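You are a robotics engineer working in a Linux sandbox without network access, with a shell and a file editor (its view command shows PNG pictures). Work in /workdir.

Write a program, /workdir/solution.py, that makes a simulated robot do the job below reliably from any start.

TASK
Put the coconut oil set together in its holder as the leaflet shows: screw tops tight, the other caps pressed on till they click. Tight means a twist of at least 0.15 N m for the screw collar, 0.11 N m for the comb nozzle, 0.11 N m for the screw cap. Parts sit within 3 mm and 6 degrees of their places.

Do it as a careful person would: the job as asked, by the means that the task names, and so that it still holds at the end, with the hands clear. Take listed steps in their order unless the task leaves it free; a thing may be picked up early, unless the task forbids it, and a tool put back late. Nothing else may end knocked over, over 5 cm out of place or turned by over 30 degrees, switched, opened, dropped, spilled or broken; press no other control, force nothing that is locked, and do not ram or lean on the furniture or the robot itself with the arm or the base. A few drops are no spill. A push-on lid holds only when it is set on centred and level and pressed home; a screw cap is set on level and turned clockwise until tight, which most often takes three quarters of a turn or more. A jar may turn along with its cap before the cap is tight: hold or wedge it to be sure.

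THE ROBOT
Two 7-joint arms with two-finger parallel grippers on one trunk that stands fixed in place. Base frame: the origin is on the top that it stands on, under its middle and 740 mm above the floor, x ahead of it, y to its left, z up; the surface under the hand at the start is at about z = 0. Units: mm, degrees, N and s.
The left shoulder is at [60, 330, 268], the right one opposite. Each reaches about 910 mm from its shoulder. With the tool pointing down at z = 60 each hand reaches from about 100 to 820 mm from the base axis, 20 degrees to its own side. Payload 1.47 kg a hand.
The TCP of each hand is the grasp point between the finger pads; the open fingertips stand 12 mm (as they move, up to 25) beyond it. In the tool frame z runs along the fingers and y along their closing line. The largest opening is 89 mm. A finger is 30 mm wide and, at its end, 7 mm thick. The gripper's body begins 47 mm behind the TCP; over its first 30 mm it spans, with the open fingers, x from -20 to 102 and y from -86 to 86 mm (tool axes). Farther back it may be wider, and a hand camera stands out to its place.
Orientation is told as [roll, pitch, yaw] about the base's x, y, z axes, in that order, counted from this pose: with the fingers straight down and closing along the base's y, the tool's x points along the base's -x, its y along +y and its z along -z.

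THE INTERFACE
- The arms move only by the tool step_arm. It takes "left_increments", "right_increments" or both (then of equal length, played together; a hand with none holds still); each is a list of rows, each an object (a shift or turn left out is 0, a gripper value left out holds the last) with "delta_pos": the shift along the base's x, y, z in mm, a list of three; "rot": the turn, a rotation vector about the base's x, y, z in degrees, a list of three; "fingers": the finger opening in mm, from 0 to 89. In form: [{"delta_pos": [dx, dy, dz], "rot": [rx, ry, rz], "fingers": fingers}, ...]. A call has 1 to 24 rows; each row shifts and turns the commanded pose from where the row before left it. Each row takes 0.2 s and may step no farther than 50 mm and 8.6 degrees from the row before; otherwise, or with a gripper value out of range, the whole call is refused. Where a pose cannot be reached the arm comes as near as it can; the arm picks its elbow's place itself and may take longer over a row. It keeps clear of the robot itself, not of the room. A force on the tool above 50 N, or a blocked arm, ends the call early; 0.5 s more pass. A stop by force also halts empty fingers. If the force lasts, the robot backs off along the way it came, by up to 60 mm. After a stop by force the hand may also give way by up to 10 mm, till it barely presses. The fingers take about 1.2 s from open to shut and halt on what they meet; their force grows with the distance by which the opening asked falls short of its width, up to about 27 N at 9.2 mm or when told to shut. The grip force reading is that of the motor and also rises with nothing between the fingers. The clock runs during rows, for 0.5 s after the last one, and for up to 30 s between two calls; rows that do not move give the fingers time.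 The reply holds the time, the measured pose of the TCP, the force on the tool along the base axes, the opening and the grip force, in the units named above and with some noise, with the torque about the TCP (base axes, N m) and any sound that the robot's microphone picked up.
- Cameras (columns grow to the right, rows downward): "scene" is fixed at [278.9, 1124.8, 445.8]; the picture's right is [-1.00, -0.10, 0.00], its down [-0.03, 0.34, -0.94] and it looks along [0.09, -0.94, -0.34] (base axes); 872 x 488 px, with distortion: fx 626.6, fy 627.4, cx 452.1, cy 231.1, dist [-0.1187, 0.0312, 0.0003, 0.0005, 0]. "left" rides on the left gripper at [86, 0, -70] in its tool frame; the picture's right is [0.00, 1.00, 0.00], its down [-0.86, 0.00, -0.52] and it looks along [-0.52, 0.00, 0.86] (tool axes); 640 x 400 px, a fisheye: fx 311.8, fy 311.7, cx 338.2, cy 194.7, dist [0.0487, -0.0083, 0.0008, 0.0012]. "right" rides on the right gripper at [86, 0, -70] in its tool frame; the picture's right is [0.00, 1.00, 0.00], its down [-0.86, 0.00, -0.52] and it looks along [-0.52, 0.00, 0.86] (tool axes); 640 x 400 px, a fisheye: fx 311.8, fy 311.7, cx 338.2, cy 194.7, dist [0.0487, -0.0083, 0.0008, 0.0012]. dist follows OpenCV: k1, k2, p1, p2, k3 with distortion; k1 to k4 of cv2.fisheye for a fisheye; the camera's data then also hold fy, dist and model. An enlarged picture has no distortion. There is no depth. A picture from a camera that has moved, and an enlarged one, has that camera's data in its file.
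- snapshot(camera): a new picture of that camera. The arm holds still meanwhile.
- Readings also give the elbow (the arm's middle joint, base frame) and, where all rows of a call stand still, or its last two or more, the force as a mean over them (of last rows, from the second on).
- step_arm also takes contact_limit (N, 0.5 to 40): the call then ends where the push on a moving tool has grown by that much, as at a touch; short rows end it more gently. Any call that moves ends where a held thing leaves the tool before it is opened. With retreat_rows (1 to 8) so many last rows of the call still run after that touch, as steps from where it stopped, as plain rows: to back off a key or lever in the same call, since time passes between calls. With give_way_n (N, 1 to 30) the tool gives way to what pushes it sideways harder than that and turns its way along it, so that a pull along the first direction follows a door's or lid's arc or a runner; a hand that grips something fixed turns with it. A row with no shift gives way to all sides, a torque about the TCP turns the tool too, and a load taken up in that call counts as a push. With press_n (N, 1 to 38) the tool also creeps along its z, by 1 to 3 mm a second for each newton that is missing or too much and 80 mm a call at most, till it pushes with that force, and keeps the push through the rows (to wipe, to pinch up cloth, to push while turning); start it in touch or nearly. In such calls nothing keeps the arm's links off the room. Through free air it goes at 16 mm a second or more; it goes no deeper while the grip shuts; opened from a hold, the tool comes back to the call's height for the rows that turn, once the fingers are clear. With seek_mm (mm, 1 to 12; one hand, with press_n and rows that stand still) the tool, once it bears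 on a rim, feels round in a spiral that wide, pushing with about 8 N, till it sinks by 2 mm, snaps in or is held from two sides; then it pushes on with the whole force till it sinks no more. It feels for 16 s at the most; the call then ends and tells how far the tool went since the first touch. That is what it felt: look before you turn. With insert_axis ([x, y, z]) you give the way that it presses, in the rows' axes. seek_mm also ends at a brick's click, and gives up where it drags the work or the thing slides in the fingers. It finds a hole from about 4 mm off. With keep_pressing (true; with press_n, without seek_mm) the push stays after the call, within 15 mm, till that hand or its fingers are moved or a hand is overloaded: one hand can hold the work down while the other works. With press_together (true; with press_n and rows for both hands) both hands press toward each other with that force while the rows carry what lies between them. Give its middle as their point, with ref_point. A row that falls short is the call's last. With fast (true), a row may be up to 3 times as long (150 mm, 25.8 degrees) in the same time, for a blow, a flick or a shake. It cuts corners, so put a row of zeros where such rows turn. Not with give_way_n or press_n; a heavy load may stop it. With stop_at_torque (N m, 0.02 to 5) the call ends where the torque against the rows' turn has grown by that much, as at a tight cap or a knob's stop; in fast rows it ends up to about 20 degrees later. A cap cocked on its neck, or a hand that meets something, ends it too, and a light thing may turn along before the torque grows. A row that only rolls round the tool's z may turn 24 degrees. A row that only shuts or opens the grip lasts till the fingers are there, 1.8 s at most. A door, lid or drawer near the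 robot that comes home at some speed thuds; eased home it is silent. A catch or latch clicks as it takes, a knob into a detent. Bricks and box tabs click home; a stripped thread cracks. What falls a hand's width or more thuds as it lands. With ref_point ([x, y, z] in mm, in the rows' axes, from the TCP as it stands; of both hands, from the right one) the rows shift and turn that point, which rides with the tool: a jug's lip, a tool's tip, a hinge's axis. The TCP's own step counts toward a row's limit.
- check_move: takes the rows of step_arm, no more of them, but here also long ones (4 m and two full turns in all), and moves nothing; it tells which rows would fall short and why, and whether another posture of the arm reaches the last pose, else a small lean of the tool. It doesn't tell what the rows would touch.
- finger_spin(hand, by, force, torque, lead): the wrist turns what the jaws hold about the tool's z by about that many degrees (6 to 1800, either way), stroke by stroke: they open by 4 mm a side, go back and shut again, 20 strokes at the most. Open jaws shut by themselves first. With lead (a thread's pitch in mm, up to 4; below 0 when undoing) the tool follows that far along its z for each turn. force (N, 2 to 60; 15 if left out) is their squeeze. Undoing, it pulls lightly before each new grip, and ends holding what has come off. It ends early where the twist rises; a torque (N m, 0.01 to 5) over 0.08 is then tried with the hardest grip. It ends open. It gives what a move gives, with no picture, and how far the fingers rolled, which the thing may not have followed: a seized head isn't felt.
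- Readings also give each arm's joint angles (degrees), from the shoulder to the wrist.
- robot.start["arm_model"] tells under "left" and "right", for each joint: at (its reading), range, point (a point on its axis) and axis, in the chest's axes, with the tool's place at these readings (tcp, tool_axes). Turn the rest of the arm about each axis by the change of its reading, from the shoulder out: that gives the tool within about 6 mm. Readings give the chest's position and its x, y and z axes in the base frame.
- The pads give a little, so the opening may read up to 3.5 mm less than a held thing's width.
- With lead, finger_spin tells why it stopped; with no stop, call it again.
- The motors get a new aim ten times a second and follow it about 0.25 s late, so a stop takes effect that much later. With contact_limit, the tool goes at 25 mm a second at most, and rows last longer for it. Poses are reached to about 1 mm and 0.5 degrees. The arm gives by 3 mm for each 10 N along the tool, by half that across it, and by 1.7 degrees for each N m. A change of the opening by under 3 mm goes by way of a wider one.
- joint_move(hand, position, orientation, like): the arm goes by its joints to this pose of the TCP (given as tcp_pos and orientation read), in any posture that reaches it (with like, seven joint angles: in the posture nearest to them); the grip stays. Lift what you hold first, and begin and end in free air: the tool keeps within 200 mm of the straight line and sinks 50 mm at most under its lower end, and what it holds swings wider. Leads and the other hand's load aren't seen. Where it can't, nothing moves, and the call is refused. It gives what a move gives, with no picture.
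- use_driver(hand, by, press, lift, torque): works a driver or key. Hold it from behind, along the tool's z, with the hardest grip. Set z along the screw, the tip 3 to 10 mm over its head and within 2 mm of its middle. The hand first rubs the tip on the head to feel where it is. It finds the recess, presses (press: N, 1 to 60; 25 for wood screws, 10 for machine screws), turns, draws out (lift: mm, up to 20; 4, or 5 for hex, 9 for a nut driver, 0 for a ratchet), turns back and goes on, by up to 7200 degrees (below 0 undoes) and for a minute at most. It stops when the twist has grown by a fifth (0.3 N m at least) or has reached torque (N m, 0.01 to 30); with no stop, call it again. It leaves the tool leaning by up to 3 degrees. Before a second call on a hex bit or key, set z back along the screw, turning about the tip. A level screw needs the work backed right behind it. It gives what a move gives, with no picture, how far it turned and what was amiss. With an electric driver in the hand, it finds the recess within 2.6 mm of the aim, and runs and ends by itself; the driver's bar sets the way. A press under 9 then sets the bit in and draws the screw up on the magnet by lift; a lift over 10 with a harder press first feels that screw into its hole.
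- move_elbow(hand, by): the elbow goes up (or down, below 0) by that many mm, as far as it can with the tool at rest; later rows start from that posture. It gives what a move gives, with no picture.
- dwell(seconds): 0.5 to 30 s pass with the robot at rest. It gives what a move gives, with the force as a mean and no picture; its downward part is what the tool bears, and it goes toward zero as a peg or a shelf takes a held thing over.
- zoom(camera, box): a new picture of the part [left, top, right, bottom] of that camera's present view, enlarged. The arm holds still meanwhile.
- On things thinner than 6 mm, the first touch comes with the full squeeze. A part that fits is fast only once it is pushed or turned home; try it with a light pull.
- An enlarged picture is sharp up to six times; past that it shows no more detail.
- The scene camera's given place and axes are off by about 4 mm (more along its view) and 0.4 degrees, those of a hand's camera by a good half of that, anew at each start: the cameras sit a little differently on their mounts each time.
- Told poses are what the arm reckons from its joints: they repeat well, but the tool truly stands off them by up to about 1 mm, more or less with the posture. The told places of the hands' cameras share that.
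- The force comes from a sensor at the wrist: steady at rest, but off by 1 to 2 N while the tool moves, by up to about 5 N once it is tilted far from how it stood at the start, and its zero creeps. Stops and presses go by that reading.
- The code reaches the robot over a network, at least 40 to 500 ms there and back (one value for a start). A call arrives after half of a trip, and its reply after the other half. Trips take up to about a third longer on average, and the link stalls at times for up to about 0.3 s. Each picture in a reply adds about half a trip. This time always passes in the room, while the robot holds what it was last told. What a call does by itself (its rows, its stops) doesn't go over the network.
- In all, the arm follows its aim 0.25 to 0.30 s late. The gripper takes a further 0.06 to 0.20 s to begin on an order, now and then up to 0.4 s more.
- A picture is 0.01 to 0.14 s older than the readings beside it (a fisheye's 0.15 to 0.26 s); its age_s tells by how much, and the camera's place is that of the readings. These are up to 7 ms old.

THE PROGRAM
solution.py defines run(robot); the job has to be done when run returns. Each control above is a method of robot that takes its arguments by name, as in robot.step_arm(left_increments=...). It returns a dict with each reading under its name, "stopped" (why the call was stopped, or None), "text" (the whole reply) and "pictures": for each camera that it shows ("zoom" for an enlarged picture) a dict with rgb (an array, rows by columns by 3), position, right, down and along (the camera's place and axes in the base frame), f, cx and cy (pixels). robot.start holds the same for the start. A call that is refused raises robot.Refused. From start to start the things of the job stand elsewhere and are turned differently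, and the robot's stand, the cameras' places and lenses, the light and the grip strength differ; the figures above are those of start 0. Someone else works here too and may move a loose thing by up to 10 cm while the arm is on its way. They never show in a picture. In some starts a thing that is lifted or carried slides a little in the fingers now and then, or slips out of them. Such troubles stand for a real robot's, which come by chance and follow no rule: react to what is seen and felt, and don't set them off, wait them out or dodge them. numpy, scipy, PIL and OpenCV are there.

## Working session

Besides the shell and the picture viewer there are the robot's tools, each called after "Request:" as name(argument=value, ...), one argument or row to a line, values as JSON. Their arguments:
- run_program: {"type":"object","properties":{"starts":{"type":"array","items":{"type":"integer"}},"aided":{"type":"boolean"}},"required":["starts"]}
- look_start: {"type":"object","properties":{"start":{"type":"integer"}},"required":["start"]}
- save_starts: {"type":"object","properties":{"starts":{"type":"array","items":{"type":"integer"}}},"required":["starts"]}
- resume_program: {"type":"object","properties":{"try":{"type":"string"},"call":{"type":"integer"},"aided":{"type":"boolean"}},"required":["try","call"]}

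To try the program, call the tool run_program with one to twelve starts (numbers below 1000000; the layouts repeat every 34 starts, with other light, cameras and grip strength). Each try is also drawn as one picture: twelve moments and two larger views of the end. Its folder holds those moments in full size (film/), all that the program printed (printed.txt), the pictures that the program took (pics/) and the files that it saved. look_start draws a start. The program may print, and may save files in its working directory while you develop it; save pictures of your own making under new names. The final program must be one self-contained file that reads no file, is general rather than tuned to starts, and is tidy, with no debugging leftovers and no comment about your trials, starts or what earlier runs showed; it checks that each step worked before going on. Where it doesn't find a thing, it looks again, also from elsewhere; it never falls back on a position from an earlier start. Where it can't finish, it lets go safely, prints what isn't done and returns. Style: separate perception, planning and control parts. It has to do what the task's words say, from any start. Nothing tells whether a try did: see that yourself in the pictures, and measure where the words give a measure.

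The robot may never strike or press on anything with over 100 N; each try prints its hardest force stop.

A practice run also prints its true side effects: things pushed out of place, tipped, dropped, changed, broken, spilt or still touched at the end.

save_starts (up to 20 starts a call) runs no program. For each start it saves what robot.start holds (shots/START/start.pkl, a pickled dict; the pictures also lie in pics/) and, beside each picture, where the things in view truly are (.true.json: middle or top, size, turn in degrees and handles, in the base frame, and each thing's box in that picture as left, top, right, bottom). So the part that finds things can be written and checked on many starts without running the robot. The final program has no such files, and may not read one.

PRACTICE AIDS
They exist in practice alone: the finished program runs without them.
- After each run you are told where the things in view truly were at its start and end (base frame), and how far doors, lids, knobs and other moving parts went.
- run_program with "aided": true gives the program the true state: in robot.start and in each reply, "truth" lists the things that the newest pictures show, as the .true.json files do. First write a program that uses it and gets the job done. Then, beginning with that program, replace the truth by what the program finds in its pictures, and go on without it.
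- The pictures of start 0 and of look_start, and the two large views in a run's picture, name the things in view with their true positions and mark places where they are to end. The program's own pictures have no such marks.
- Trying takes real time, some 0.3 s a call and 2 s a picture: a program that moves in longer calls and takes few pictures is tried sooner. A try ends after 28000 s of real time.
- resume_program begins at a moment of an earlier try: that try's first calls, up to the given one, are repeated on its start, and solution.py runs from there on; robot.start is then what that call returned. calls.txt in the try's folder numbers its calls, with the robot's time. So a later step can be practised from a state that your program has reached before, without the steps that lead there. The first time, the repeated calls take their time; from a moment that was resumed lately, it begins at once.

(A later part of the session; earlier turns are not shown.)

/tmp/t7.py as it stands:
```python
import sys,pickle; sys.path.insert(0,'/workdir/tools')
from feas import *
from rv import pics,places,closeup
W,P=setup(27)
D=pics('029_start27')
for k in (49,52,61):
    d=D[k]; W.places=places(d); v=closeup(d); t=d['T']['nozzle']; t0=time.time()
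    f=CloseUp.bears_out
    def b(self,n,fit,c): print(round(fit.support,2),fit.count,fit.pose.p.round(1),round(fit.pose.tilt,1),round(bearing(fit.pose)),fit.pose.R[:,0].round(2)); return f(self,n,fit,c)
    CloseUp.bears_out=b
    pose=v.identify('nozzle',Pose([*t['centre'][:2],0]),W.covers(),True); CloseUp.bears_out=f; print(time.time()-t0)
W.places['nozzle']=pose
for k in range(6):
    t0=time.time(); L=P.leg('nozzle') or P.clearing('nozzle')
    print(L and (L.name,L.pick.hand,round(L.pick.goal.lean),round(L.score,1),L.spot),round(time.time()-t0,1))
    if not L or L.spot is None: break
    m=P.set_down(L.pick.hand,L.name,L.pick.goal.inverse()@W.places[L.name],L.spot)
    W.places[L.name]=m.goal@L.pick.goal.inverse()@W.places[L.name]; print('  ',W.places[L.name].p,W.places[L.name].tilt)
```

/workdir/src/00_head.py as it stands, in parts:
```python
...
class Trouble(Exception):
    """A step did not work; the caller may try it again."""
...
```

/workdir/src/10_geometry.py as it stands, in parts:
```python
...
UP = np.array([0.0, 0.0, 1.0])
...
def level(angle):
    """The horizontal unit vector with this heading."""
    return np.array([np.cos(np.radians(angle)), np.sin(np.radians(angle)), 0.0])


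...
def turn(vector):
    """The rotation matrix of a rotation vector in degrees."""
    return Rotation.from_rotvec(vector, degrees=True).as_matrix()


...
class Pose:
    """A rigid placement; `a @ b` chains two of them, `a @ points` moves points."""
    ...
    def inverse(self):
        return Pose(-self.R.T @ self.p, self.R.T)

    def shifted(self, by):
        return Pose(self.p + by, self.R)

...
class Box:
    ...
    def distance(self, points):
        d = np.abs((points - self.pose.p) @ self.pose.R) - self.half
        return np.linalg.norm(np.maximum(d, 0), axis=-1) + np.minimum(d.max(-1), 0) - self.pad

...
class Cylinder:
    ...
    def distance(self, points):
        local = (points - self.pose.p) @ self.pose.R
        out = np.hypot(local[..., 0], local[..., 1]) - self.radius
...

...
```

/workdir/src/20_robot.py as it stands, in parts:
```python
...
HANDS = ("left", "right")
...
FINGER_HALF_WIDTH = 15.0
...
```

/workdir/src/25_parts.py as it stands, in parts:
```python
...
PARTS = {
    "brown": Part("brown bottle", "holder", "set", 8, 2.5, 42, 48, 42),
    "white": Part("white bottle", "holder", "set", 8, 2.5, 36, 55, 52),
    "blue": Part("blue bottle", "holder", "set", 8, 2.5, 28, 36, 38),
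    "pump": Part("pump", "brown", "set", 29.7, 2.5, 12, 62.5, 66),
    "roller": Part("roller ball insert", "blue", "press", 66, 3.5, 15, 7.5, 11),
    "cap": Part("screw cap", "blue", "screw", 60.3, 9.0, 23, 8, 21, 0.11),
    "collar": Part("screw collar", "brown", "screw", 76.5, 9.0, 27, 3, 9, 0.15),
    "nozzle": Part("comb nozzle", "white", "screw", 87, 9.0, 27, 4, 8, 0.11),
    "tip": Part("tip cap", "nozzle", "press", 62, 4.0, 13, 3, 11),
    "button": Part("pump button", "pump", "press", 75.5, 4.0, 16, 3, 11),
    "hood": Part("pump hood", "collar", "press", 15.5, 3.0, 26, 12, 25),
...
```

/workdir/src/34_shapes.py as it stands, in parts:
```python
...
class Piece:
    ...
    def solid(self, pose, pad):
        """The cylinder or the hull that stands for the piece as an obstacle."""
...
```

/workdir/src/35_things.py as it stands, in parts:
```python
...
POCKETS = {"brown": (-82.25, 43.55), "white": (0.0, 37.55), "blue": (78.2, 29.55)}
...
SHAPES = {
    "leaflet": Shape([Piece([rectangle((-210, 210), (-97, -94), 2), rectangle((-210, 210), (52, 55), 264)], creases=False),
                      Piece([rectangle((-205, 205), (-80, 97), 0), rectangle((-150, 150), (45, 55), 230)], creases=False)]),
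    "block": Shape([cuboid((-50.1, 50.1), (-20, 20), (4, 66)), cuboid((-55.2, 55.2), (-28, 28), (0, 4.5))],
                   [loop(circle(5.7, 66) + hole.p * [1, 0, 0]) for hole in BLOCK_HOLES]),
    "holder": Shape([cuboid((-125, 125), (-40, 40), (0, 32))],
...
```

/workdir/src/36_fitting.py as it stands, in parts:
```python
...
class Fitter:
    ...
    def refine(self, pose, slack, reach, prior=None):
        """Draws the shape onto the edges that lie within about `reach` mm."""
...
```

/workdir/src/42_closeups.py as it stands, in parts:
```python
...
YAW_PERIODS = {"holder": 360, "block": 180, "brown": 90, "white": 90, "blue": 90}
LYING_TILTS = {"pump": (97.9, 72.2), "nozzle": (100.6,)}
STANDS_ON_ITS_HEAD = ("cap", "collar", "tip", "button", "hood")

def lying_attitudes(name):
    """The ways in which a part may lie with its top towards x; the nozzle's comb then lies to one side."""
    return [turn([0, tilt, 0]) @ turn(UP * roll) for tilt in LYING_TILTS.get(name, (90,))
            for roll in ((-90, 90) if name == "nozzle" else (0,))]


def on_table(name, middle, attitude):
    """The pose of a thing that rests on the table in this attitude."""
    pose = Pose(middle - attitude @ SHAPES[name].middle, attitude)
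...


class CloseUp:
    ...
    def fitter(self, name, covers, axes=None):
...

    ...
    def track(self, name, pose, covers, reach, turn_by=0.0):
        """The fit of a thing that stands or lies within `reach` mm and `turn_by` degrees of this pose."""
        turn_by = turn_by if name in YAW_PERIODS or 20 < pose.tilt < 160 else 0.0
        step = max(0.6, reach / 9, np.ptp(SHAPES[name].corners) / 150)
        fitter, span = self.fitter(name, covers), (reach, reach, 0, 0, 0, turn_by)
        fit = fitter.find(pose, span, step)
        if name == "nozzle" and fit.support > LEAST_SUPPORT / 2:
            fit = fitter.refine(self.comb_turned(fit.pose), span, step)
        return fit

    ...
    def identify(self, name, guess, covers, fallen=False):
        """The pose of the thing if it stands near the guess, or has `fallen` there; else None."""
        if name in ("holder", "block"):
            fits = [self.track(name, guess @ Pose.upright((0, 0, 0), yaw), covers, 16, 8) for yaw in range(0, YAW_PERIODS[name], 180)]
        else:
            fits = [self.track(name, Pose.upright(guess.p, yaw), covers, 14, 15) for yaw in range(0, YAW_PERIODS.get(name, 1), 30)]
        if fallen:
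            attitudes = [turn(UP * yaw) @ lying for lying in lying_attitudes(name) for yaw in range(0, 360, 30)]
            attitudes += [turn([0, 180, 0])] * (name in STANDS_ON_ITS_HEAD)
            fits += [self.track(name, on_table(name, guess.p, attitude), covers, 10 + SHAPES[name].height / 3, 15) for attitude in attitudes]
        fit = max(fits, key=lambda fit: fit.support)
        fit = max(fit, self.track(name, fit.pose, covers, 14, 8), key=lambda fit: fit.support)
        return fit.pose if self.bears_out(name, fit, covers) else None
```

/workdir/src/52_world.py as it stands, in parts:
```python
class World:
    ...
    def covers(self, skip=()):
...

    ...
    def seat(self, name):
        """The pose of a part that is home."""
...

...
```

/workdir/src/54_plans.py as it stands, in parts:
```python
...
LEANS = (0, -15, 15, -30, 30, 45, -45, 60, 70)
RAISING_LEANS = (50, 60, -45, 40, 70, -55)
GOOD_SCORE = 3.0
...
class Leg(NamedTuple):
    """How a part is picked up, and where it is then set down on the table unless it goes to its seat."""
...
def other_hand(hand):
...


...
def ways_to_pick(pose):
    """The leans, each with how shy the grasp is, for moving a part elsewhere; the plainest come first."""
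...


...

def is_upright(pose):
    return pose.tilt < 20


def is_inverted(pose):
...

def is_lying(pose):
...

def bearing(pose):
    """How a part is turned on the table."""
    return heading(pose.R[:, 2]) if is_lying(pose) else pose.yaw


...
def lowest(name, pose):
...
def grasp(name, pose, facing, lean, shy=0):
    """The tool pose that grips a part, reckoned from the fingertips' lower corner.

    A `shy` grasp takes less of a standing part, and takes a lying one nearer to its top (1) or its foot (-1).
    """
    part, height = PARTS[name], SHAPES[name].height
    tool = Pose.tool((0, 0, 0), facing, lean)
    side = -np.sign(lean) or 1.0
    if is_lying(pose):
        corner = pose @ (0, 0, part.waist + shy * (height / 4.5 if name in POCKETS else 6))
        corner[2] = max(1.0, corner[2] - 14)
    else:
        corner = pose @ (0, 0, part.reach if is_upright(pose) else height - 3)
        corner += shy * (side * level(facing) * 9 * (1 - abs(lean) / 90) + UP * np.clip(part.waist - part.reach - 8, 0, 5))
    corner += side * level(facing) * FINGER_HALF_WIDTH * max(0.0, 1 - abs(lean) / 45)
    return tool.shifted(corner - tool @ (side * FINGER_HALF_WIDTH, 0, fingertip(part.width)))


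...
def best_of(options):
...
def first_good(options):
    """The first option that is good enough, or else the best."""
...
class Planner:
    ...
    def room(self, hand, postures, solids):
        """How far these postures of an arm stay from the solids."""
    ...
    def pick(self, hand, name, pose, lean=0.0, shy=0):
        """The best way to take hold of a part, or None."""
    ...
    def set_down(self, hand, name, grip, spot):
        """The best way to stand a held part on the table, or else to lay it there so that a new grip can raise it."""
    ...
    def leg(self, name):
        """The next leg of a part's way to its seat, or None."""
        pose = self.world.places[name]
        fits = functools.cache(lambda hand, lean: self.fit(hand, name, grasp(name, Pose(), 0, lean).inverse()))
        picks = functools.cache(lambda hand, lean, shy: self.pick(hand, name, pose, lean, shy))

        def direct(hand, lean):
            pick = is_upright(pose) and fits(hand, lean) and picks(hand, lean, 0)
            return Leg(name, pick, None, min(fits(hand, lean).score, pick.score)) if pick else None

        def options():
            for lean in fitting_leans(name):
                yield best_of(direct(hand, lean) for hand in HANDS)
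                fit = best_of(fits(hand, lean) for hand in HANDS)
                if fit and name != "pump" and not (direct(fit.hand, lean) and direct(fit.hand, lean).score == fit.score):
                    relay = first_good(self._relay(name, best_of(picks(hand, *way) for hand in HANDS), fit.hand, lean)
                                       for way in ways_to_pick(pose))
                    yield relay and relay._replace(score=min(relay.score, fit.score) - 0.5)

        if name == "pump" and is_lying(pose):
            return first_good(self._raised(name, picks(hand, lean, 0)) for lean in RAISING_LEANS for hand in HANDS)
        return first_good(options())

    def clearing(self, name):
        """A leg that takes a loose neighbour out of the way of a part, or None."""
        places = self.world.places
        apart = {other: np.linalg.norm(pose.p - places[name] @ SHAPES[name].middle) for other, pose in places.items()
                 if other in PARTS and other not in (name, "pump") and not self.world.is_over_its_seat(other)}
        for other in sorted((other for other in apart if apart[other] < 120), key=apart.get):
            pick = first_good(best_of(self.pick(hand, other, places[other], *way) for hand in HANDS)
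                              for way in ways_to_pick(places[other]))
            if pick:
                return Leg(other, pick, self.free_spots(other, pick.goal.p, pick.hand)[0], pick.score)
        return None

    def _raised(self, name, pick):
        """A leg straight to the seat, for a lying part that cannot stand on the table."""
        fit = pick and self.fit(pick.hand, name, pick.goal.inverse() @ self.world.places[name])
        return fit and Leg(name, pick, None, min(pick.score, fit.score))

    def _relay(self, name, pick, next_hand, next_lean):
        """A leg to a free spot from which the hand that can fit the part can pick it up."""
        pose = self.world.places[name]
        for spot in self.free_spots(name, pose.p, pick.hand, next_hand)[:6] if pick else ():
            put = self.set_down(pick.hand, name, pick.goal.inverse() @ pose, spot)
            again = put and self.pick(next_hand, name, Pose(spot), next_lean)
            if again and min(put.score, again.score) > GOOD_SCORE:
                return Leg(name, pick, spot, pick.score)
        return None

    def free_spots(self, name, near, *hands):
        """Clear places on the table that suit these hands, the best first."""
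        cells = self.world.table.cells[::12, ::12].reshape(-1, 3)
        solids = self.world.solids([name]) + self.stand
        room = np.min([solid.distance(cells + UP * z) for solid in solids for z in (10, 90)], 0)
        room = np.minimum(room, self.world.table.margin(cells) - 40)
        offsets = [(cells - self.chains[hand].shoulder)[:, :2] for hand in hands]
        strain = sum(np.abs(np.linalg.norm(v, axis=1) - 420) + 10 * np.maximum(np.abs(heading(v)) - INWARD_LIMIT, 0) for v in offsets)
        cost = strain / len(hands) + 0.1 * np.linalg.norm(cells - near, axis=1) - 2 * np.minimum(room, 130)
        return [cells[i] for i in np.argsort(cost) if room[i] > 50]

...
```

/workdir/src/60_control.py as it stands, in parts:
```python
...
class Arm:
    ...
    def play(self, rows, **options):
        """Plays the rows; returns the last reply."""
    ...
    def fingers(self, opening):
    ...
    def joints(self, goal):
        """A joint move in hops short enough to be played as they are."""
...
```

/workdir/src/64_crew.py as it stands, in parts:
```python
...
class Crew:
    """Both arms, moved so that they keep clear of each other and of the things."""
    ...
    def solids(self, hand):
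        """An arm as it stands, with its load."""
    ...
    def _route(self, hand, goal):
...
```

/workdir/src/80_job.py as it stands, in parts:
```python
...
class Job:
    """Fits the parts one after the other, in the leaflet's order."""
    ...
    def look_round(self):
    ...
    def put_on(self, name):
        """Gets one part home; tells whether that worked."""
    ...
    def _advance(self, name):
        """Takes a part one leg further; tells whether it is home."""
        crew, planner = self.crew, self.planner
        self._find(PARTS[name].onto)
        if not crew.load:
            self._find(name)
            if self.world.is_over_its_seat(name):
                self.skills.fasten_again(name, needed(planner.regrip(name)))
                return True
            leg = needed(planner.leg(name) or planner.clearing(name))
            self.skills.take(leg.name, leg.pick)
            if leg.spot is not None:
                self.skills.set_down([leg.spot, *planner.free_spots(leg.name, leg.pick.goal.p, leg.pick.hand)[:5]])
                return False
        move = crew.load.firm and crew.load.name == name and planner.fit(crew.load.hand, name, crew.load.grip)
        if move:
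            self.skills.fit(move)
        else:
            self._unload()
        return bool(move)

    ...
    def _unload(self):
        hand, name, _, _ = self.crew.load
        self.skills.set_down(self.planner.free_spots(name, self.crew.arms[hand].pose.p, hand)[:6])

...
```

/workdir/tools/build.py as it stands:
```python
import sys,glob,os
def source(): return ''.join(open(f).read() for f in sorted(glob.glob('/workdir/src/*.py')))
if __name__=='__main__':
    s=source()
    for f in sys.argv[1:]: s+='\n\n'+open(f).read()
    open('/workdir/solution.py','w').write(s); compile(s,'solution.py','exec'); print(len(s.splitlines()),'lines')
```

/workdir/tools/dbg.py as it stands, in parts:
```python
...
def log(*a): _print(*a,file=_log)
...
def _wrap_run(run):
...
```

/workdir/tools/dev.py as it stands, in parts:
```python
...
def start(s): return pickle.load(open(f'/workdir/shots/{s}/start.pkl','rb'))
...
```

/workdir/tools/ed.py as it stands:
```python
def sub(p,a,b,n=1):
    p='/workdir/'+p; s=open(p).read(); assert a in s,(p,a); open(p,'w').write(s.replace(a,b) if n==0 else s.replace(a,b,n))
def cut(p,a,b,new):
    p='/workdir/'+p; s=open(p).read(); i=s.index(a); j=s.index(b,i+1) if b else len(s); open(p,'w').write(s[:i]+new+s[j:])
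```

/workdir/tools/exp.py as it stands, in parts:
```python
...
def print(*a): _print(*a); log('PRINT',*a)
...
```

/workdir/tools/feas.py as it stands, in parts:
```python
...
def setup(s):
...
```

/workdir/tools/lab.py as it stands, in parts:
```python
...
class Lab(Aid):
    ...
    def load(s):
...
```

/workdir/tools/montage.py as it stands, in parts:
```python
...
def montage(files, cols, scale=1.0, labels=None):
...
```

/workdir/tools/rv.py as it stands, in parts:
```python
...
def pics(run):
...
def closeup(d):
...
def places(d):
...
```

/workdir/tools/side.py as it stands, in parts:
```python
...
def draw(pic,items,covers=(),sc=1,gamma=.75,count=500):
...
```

```bash
cd /workdir && cat > /tmp/t8.py <<'E'
import sys,pickle; sys.path.insert(0,'/workdir/tools')
from feas import *
from rv import pics,places,closeup,draw,montage
W,P=setup(27)
D=pics('029_start27'); ims=[]
for k in (49,52,61):
    d=D[k]; W.places=places(d); v=closeup(d)
    pose=Pose([290.5,92.2,15.8],turn(UP*-26)@lying_attitudes('nozzle')[1]); f=v.track('nozzle',pose,W.covers(),6,8)
    ims.append(draw(v.picture,[(SHAPES['nozzle'],f.pose)],v.hand,count=250))
    g=v.fitter('nozzle',W.covers()).refine(f.pose,(3,3,3,8,8,8),2); print(f.support,g.support,g.pose.p,g.pose.tilt,g.pose.R[:,0])
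cv2.imwrite('/workdir/view/a.png',montage(ims,3,.7,['','','']))
for yaw in (0,90,180,270):
  pose=on_table('nozzle',np.array([442.,493,0]),turn(UP*yaw)@lying_attitudes('nozzle')[1]); W.places['nozzle']=pose
  for lean in RAISING_LEANS[:3]:
    m=P.pick('left','nozzle',pose,lean); s=m and P.set_down('left','nozzle',m.goal.inverse()@pose,np.array([442.,493,0]))
    print(yaw,lean,m and round(m.score),s and (round(s.score),round(s.goal.lean),(s.goal@m.goal.inverse()@pose).p.round(1)))
E
rm -f view/a.png; python3 /tmp/t8.py
```

```text
0.36545923315487233 0.5799595875395389 [291.39  91.6   13.99] 95.77653372813924 [ 0.39  0.87 -0.31]
0.4429633072243897 0.6295805303613019 [290.18  92.46  13.8 ] 96.48983844362604 [ 0.38  0.87 -0.32]
0.4611987236246362 0.6327961098109112 [293.54  94.39  12.96] 95.82234631011886 [ 0.39  0.85 -0.36]
0 50 10 None
0 60 1 (11, -41, array([442. , 493. ,  10.1]))
0 -45 0 (24, 56, array([442. , 493. ,  15.3]))
90 50 18 None
90 60 8 (11, -41, array([442. , 493. ,  10.1]))
90 -45 0 (24, 56, array([442. , 493. ,  15.3]))
180 50 16 None
180 60 15 (11, -41, array([442. , 493. ,  10.1]))
180 -45 0 (24, 56, array([442. , 493. ,  15.3]))
270 50 19 None
270 60 None None
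270 -45 0 (24, 56, array([442. , 493. ,  15.3]))
```

View /workdir/view/a.png

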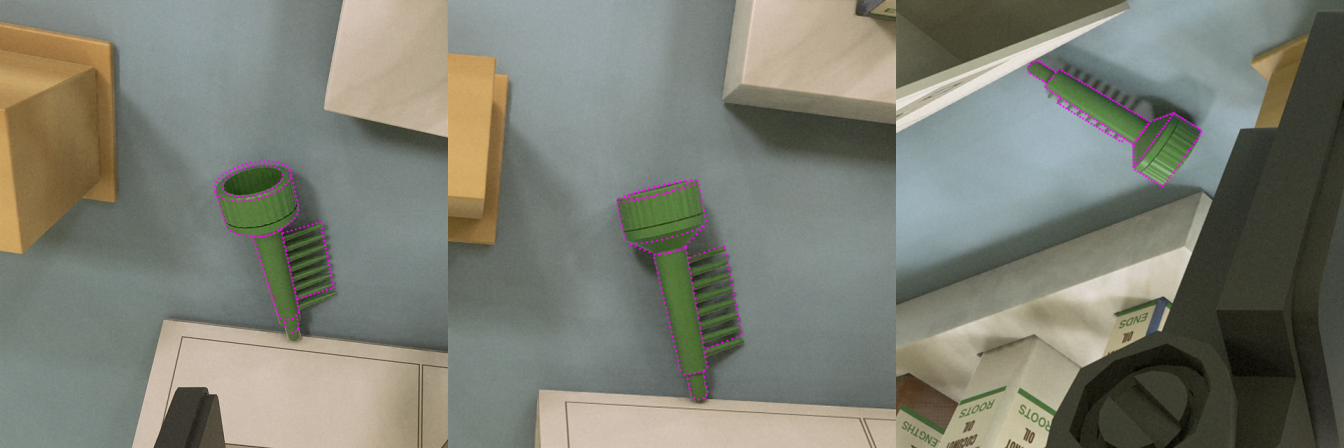

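```bash
cd /workdir && python3 - <<'E'
import sys
sys.path.insert(0,'/workdir/tools')
from ed import *
p='src/42_closeups.py'
sub(p,'"nozzle": (100.6,)}','"nozzle": (96.0,)}')
sub(p,'((-90, 90) if name','((-109, 109) if name')
sub(p,'''        fit = max(fit, self.track(name, fit.pose, covers, 14, 8), key=lambda fit: fit.support)
''','''        poses = [fit.pose]
        if is_lying(fit.pose):
            free = self.fitter(name, covers).refine(fit.pose, (3, 3, 3, 8, 8, 8), 2).pose
            poses.append(on_table(name, free @ SHAPES[name].middle, free.R))
        fit = max([fit] + [self.track(name, pose, covers, 14, 8) for pose in poses], key=lambda fit: fit.support)
''')
sub(p,'name in YAW_PERIODS or 20 < pose.tilt < 160 else','name in YAW_PERIODS or is_lying(pose) else')
s=open('src/54_plans.py').read()
i=s.index('def is_upright('); j=s.index('def bearing(')
block=s[i:j]; open('src/54_plans.py','w').write(s[:i]+s[j:])
sub(p,'def lying_attitudes(',block+'def lying_attitudes(')
p='src/54_plans.py'
sub(p,'RAISING_LEANS = (50, 60, -45, 40, 70, -55)','RAISING_LEANS = (55, 62, 48, -42, -32)')
sub(p,'''        corner = pose @ (0, 0, part.waist + shy * (height / 4.5 if name in POCKETS else 6))
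''','''        along = part.waist + shy * (height / 4.5 if name in POCKETS else 6)
        if abs(lean) > 30:
            cos, sin = level(abs(lean))[:2]
            along = np.clip(2 * FINGER_HALF_WIDTH * cos + 1, along, along + (part.width / 2 - 1) * cos / sin)
        corner = pose @ (0, 0, along)
''')
p='src/25_parts.py'
sub(p,'15, 7.5, 11)','15, 7.5, 9.5)'); sub(p,'27, 4, 8, 0.11)','27, 4, 6, 0.11)'); sub(p,'13, 3, 11)','13, 3, 9)'); sub(p,'16, 3, 11)','16, 3, 9)')
E
python3 tools/build.py && python3 /tmp/t7.py && cat > tools/lying.py <<'E'
"""offline: every part lying / inverted at random spots -> legs"""
from feas import *
rng=np.random.default_rng(int(sys.argv[1]))
for s in map(int,sys.argv[2:]):
    W,P=setup(s); out=[]
    for n in PARTS:
        if n not in W.places: W.places[n]=W.seat(n); continue
        a,b=W.places[n].p,W.seat(n).p
        for _ in range(50):
            spot=a+(b-a)*rng.uniform()+np.r_[rng.normal(0,30,2),0]; spot[2]=0
            att=lying_attitudes(n)+[turn([0,180,0])]*(n in STANDS_ON_ITS_HEAD and rng.uniform()<.5)
            pose=on_table(n,spot,turn(UP*rng.uniform(0,360))@att[rng.integers(len(att))])
            if min(so.distance(pose@SHAPES[n].corners).min() for so in W.solids([n])+P.stand)>-1: break
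        W.places[n]=pose; o=n[:3]+('^' if is_inverted(pose) else '')+':'
        for k in range(7):
            L=P.leg(n) or P.clearing(n)
            if not L: o+='FAIL'; break
            o+=(L.name[:3] if L.name!=n else '')+f'{round(L.pick.goal.lean)}'
            if L.spot is None: break
            grip=L.pick.goal.inverse()@W.places[L.name]; m=P.set_down(L.pick.hand,L.name,grip,L.spot)
            if not m: o+='NOPUT'; break
            q=m.goal@grip; h=lowest(L.name,q); o+=f'({h:.0f})>' if h>1.5 else '>'
            W.places[L.name]=q.shifted(-UP*h)
        else: o+='LOOP'
        out.append(o); W.places[n]=W.seat(n)
    print(s,*out,flush=True)
E
(OMP_NUM_THREADS=1 python3 tools/lying.py 1 0 1 2 3 5 6 7 > /tmp/l1.txt 2>&1 & OMP_NUM_THREADS=1 python3 tools/lying.py 2 8 9 10 11 12 14 16 > /tmp/l2.txt 2>&1; wait; cat /tmp/l1.txt /tmp/l2.txt)
```

```text
2474 lines
0.58 254 [291.2  91.9  14.7] 95.4 -26 [ 0.4   0.88 -0.26]
5.54633641242981
0.62 247 [290.1  92.3  14.8] 96.0 -26 [ 0.38  0.86 -0.32]
4.561506986618042
0.63 244 [293.   92.   14.8] 96.0 -27 [ 0.38  0.85 -0.36]
4.608214616775513
('nozzle', 'right', 15, np.float64(10.8), array([ 283.92, -154.59,    0.  ])) 2.0
   [ 283.92 -154.59   14.85] 96.0
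('nozzle', 'right', -42, np.float64(5.4), array([ 250.58, -189.12,    0.  ])) 2.1
   [ 250.58 -189.12    3.16] 0.0
('nozzle', 'left', 0, np.float64(24.6), None) 1.1
0 bro:whi0>55>0 whi:0>55>0 blu:55>0 pum:cap0>55 rol:0>55(4)>0 cap^:55(7)>55>0 col^:55(5)>55>0 noz:0>55(5)>0 tip:-42(7)>0 but:FAIL hoo:FAIL
1 bro:0>55>0 whi:55>0 blu:-42>0 pum:cap0>rol0>FAIL rol:0>55(4)>0 cap^:55(7)>55>0 col:-15>48>0 noz:-32>0 tip:FAIL but^:55(10)>55(4)>0 hoo:FAIL
2 bro:0>-42>0 whi:0>0>48>0 blu:-32>0 pum:-32 rol:0>55(4)>0 cap:0>-42>0 col:15>48>0 noz:-42(3)>0 tip:0>55(5)>0 but:FAIL hoo^:FAIL
3 bro:55>0 whi:48>0 blu:-42>0 pum:FAIL rol:0>55(4)>0 cap:col0>but-15>FAIL col:0>48>0 noz:55(5)>0 tip^:FAIL but:55(4)>0 hoo:FAIL
5 bro:-32>0 whi:-42>0 blu:0>55>0 pum:-42 rol:0>55(4)>0 cap:-42>0 col^:55(5)>55>0 noz:0>-42(3)>0 tip:55(5)>0 but:0>48(6)>0 hoo:FAIL
6 bro:-32>0 whi:55>0 blu:48>0 pum:FAIL rol:55(4)>0 cap:48>0 col:55>0 noz:55(5)>0 tip:FAIL but:FAIL hoo:55>0
7 bro:tip0>but0>FAIL whi:48>0 blu:FAIL pum:62 rol:0>55(4)>0 cap:0>55>0 col^:-42(9)>55>0 noz:FAIL tip^:55(12)>55(5)>0 but:0>55(4)>0 hoo^:48(8)>48>0
8 bro:0>55>0 whi:0>55>0 blu:55>0 pum:col0>FAIL rol:0>48(6)>0 cap:-32>0 col:48>0 noz:0>55(5)>0 tip:FAIL but:55(4)>0 hoo^:55(5)>55>0
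9 bro:55>0 whi:48>0 blu:0>48>0 pum:-32 rol:-32(2)>0 cap:0>55>0 col:48>0 noz:0>-42(3)>0 tip:55(5)>0 but:0>55(4)>0 hoo:-15>55>0
10 bro:-42>0 whi:0>55>0 blu:55>0 pum:noz0>rol0>col0>FAIL rol:hoo-15>0>-42(6)>0 cap:0>0>0>0>0>0>0>LOOP col:-42>0 noz:0>55(5)>0 tip^:55(12)>55(5)>0 but:-32(2)>0 hoo:FAIL
11 bro:FAIL whi:55>0 blu:0>55>0 pum:55 rol:0>-42(6)>0 cap:15>55>0 col:-42>0 noz:-32>0 tip:-32(4)>0 but:FAIL hoo:-32>0
12 bro:0>55>0 whi:0>55>0 blu:55>0 pum:48 rol:55(4)>0 cap^:55(7)>-42>0 col^:55(5)>55>0 noz:-42(3)>0 tip:0>55(5)>0 but:0>48(6)>0 hoo:FAIL
14 bro:-32>0 whi:55>0 blu:-42>0 pum:62 rol:55(4)>0 cap:-42>0 col:0>48>0 noz:-42(3)>0 tip:48(7)>0 but^:55(10)>48(6)>0 hoo:48>0
16 bro:FAIL whi:tip0>FAIL blu:-42>0 pum:noz0>-32 rol:cap0>0>55(4)>0 cap:48>0 col:0>55>0 noz:55(5)>0 tip:55(5)>0 but^:55(10)>55(4)>0 hoo^:55(5)>55>0
```

```bash
cd /workdir && python3 - <<'E'
import sys
sys.path.insert(0,'/workdir/tools')
from ed import *
sub('tools/lying.py',"if not L: o+='FAIL'; break","""if not L:
                pose=W.places[n]; mid=pose@SHAPES[n].middle
                D={m:min(pc.solid(p,0).distance(mid) for pc in SHAPES[m].pieces) for m,p in W.places.items() if m!=n}; D['stand']=min(so.distance(mid) for so in P.stand)
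                o+='FAIL['+','.join(f'{m[:4]}{D[m]:.0f}' for m in sorted(D,key=D.get)[:2])+f' pick{int(any(P.pick(h,n,pose,*w) for h in HANDS for w in ways_to_pick(pose)))}]'; break""")
sub('tools/lying.py',"out.append(o);","out+=[o]*('FAIL' in o or 'LOOP' in o or 'NOPUT' in o);")
E
(OMP_NUM_THREADS=1 python3 tools/lying.py 1 0 1 2 3 5 6 7 > /tmp/l1.txt 2>&1 & OMP_NUM_THREADS=1 python3 tools/lying.py 2 8 9 10 11 12 14 16 > /tmp/l2.txt 2>&1; wait; cat /tmp/l1.txt /tmp/l2.txt)
```

```text
0 but:FAIL[bloc39,stan70 pick0] hoo:FAIL[bloc23,leaf129 pick0]
1 pum:cap0>rol0>FAIL[bloc24,hold58 pick1] tip:FAIL[hold14,whit44 pick0] hoo:FAIL[hold21,blue47 pick0]
2 but:FAIL[hold17,blue54 pick0] hoo^:FAIL[hold17,blue43 pick0]
3 pum:FAIL[bloc19,hold56 pick0] cap:col0>but-15>FAIL[stan47,bloc63 pick0] tip^:FAIL[hold18,whit40 pick0] hoo:FAIL[hold23,brow43 pick0]
5 hoo:FAIL[stan55,hold159 pick0]
6 pum:FAIL[hold42,bloc50 pick0] tip:FAIL[hold17,leaf31 pick0] but:FAIL[hold30,brow49 pick0]
7 bro:tip0>but0>FAIL[hold22,hood113 pick0] blu:FAIL[hold30,whit117 pick0] noz:FAIL[hold29,brow49 pick0]
8 pum:col0>FAIL[hold23,brow42 pick0] tip:FAIL[hold12,brow31 pick0]
9
10 pum:noz0>rol0>col0>FAIL[hold50,brow73 pick1] cap:0>0>0>0>0>0>0>LOOP hoo:FAIL[hold24,brow50 pick0]
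11 bro:FAIL[hold36,nozz124 pick0] but:FAIL[bloc20,leaf89 pick0]
12 hoo:FAIL[hold22,whit44 pick0]
14
16 bro:FAIL[hold33,blue102 pick0] whi:tip0>FAIL[hold35,brow124 pick0]
```

```bash
cd /workdir && python3 - <<'E'
import sys
sys.path.insert(0,'/workdir/tools')
from ed import *
p='src/54_plans.py'
sub(p,'solids = self.world.solids([name]) + self.stand','solids = self.world.solids() + self.stand')
sub(p,'def free_spots(self, name, near, *hands):','def free_spots(self, near, *hands):')
sub(p,'self.free_spots(name, pose.p, pick.hand, next_hand)','self.free_spots(pose.p, pick.hand, next_hand)')
sub('src/80_job.py','planner.free_spots(leg.name, leg.pick','planner.free_spots(leg.pick')
sub('src/80_job.py','planner.free_spots(name, self.crew','planner.free_spots(self.crew')
sub(p,'''            return first_good(self._raised(name, picks(hand, lean, 0)) for lean in RAISING_LEANS for hand in HANDS)
''','''            return (first_good(self._raised(name, picks(hand, lean, 0)) for lean in RAISING_LEANS for hand in HANDS)
                    or self._aside(name, [way for way in ways_to_pick(pose) if abs(way[0]) < 20]))
''')
cut(p,'        for other in sorted((other for other in apart','    def _raised(','''        legs = (self._aside(other, ways_to_pick(places[other])) for other in sorted(apart, key=apart.get) if apart[other] < 120)
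        return next(filter(None, legs), None)

    def _aside(self, name, ways):
        """A leg to any free spot."""
        pose = self.world.places[name]
        pick = first_good(best_of(self.pick(hand, name, pose, *way) for hand in HANDS) for way in ways)
        return pick and Leg(name, pick, self.free_spots(pose.p, pick.hand)[0], pick.score)

''')
E
cat > tools/drop.py <<'E'
# ---------------------------------------------------------------- drop test
ATTEMPTS=9
_dropped=set(); _travel=Crew.travel; _rng=[None]
def _wtravel(self,hand,postures):
    if _rng[0] is None: _rng[0]=np.random.default_rng(int(abs(self.link.robot.start['left_tcp_pos'][0])*1000)); _dropped.update(n for n in PARTS if _rng[0].uniform()>SHARE.get(n,.5))
    if self.load and self.load.hand==hand and self.load.name not in _dropped:
        n=self.load.name; _dropped.add(n); arm=self.arms[hand]; q=np.atleast_2d(postures)[0]; f=_rng[0].uniform(-.3,.7)
        if f>0 and self.planner.room(hand,np.linspace(arm.q,q,8),self.solids(other_hand(hand)))>20:
            r=self._route(hand,q)
            if r: arm.joints(arm.q+f*(r[0]-arm.q))
        arm.play([{'fingers':PARTS[n].width+9.,'delta_pos':[*_rng[0].uniform(-12,12,2),0]},{'delta_pos':[*_rng[0].uniform(-12,12,2),0]},{}]); arm.fingers(0)
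        log('PRINT DROP',n,arm.pose.p); raise Trouble('dropped')
    return _travel(self,hand,postures)
Crew.travel=_wtravel
SHARE={'brown':.2,'white':.2,'blue':.3,'pump':.6}
def run(robot):
    job=Job(robot); job.look_round(); done={'holder'}
    for n,p in PARTS.items():
        if p.onto in done and (n!='cap' or 'roller' in done) and (n not in('collar','hood') or 'pump' in done) and (n!='button' or 'collar' in done):
            if job.put_on(n): done.add(n)
            else:
                if job.crew.load: job._unload()
    _print('MISSING',set(PARTS)-done)
run=_wrap_run(run)
def print(*a): log('PRINT',*a)
E
python3 tools/build.py tools/dbg.py tools/drop.py; (OMP_NUM_THREADS=1 python3 tools/lying.py 2 8 9 10 > /tmp/l2.txt 2>&1 &  OMP_NUM_THREADS=1 python3 tools/lying.py 1 0 1; wait; cat /tmp/l2.txt); python3 tools/build.py tools/dbg.py tools/drop.py
```

```text
2588 lines
0 but:FAIL[bloc39,stan70 pick0] hoo:FAIL[bloc23,leaf129 pick0]
1 pum:0NOPUT
8 pum:col0>FAIL[hold23,brow42 pick0] tip:FAIL[hold12,brow31 pick0]
9
10
2588 lines
```

```bash
cd /workdir && wc -l src/* solution.py && ls runs | tail -20 && cat tools/drop.py
```

```text
    26 src/00_head.py
   163 src/10_geometry.py
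   148 src/20_robot.py
    33 src/25_parts.py
   110 src/30_camera.py
    41 src/32_colours.py
   109 src/34_shapes.py
    84 src/35_things.py
    86 src/36_fitting.py
   167 src/40_survey.py
   137 src/42_closeups.py
   176 src/50_planning.py
    55 src/52_world.py
   345 src/54_plans.py
    43 src/56_views.py
   106 src/60_control.py
    33 src/62_eye.py
   113 src/64_crew.py
   128 src/66_scout.py
   281 src/70_skills.py
    93 src/80_job.py
  2588 solution.py
  5065 total
025_start8
025_start9
026_start13
027_start11
027_start13
027_start15
027_start18
027_start22
027_start25
027_start27
027_start9
028_start25
029_start11
029_start16
029_start17
029_start19
029_start20
029_start21
029_start25
029_start27
# ---------------------------------------------------------------- drop test
ATTEMPTS=9
_dropped=set(); _travel=Crew.travel; _rng=[None]
def _wtravel(self,hand,postures):
    if _rng[0] is None: _rng[0]=np.random.default_rng(int(abs(self.link.robot.start['left_tcp_pos'][0])*1000)); _dropped.update(n for n in PARTS if _rng[0].uniform()>SHARE.get(n,.5))
    if self.load and self.load.hand==hand and self.load.name not in _dropped:
        n=self.load.name; _dropped.add(n); arm=self.arms[hand]; q=np.atleast_2d(postures)[0]; f=_rng[0].uniform(-.3,.7)
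        if f>0 and self.planner.room(hand,np.linspace(arm.q,q,8),self.solids(other_hand(hand)))>20:
            r=self._route(hand,q)
            if r: arm.joints(arm.q+f*(r[0]-arm.q))
        arm.play([{'fingers':PARTS[n].width+9.,'delta_pos':[*_rng[0].uniform(-12,12,2),0]},{'delta_pos':[*_rng[0].uniform(-12,12,2),0]},{}]); arm.fingers(0)
        log('PRINT DROP',n,arm.pose.p); raise Trouble('dropped')
    return _travel(self,hand,postures)
Crew.travel=_wtravel
SHARE={'brown':.2,'white':.2,'blue':.3,'pump':.6}
def run(robot):
    job=Job(robot); job.look_round(); done={'holder'}
    for n,p in PARTS.items():
        if p.onto in done and (n!='cap' or 'roller' in done) and (n not in('collar','hood') or 'pump' in done) and (n!='button' or 'collar' in done):
            if job.put_on(n): done.add(n)
            else:
                if job.crew.load: job._unload()
    _print('MISSING',set(PARTS)-done)
run=_wrap_run(run)
def print(*a): log('PRINT',*a)
```

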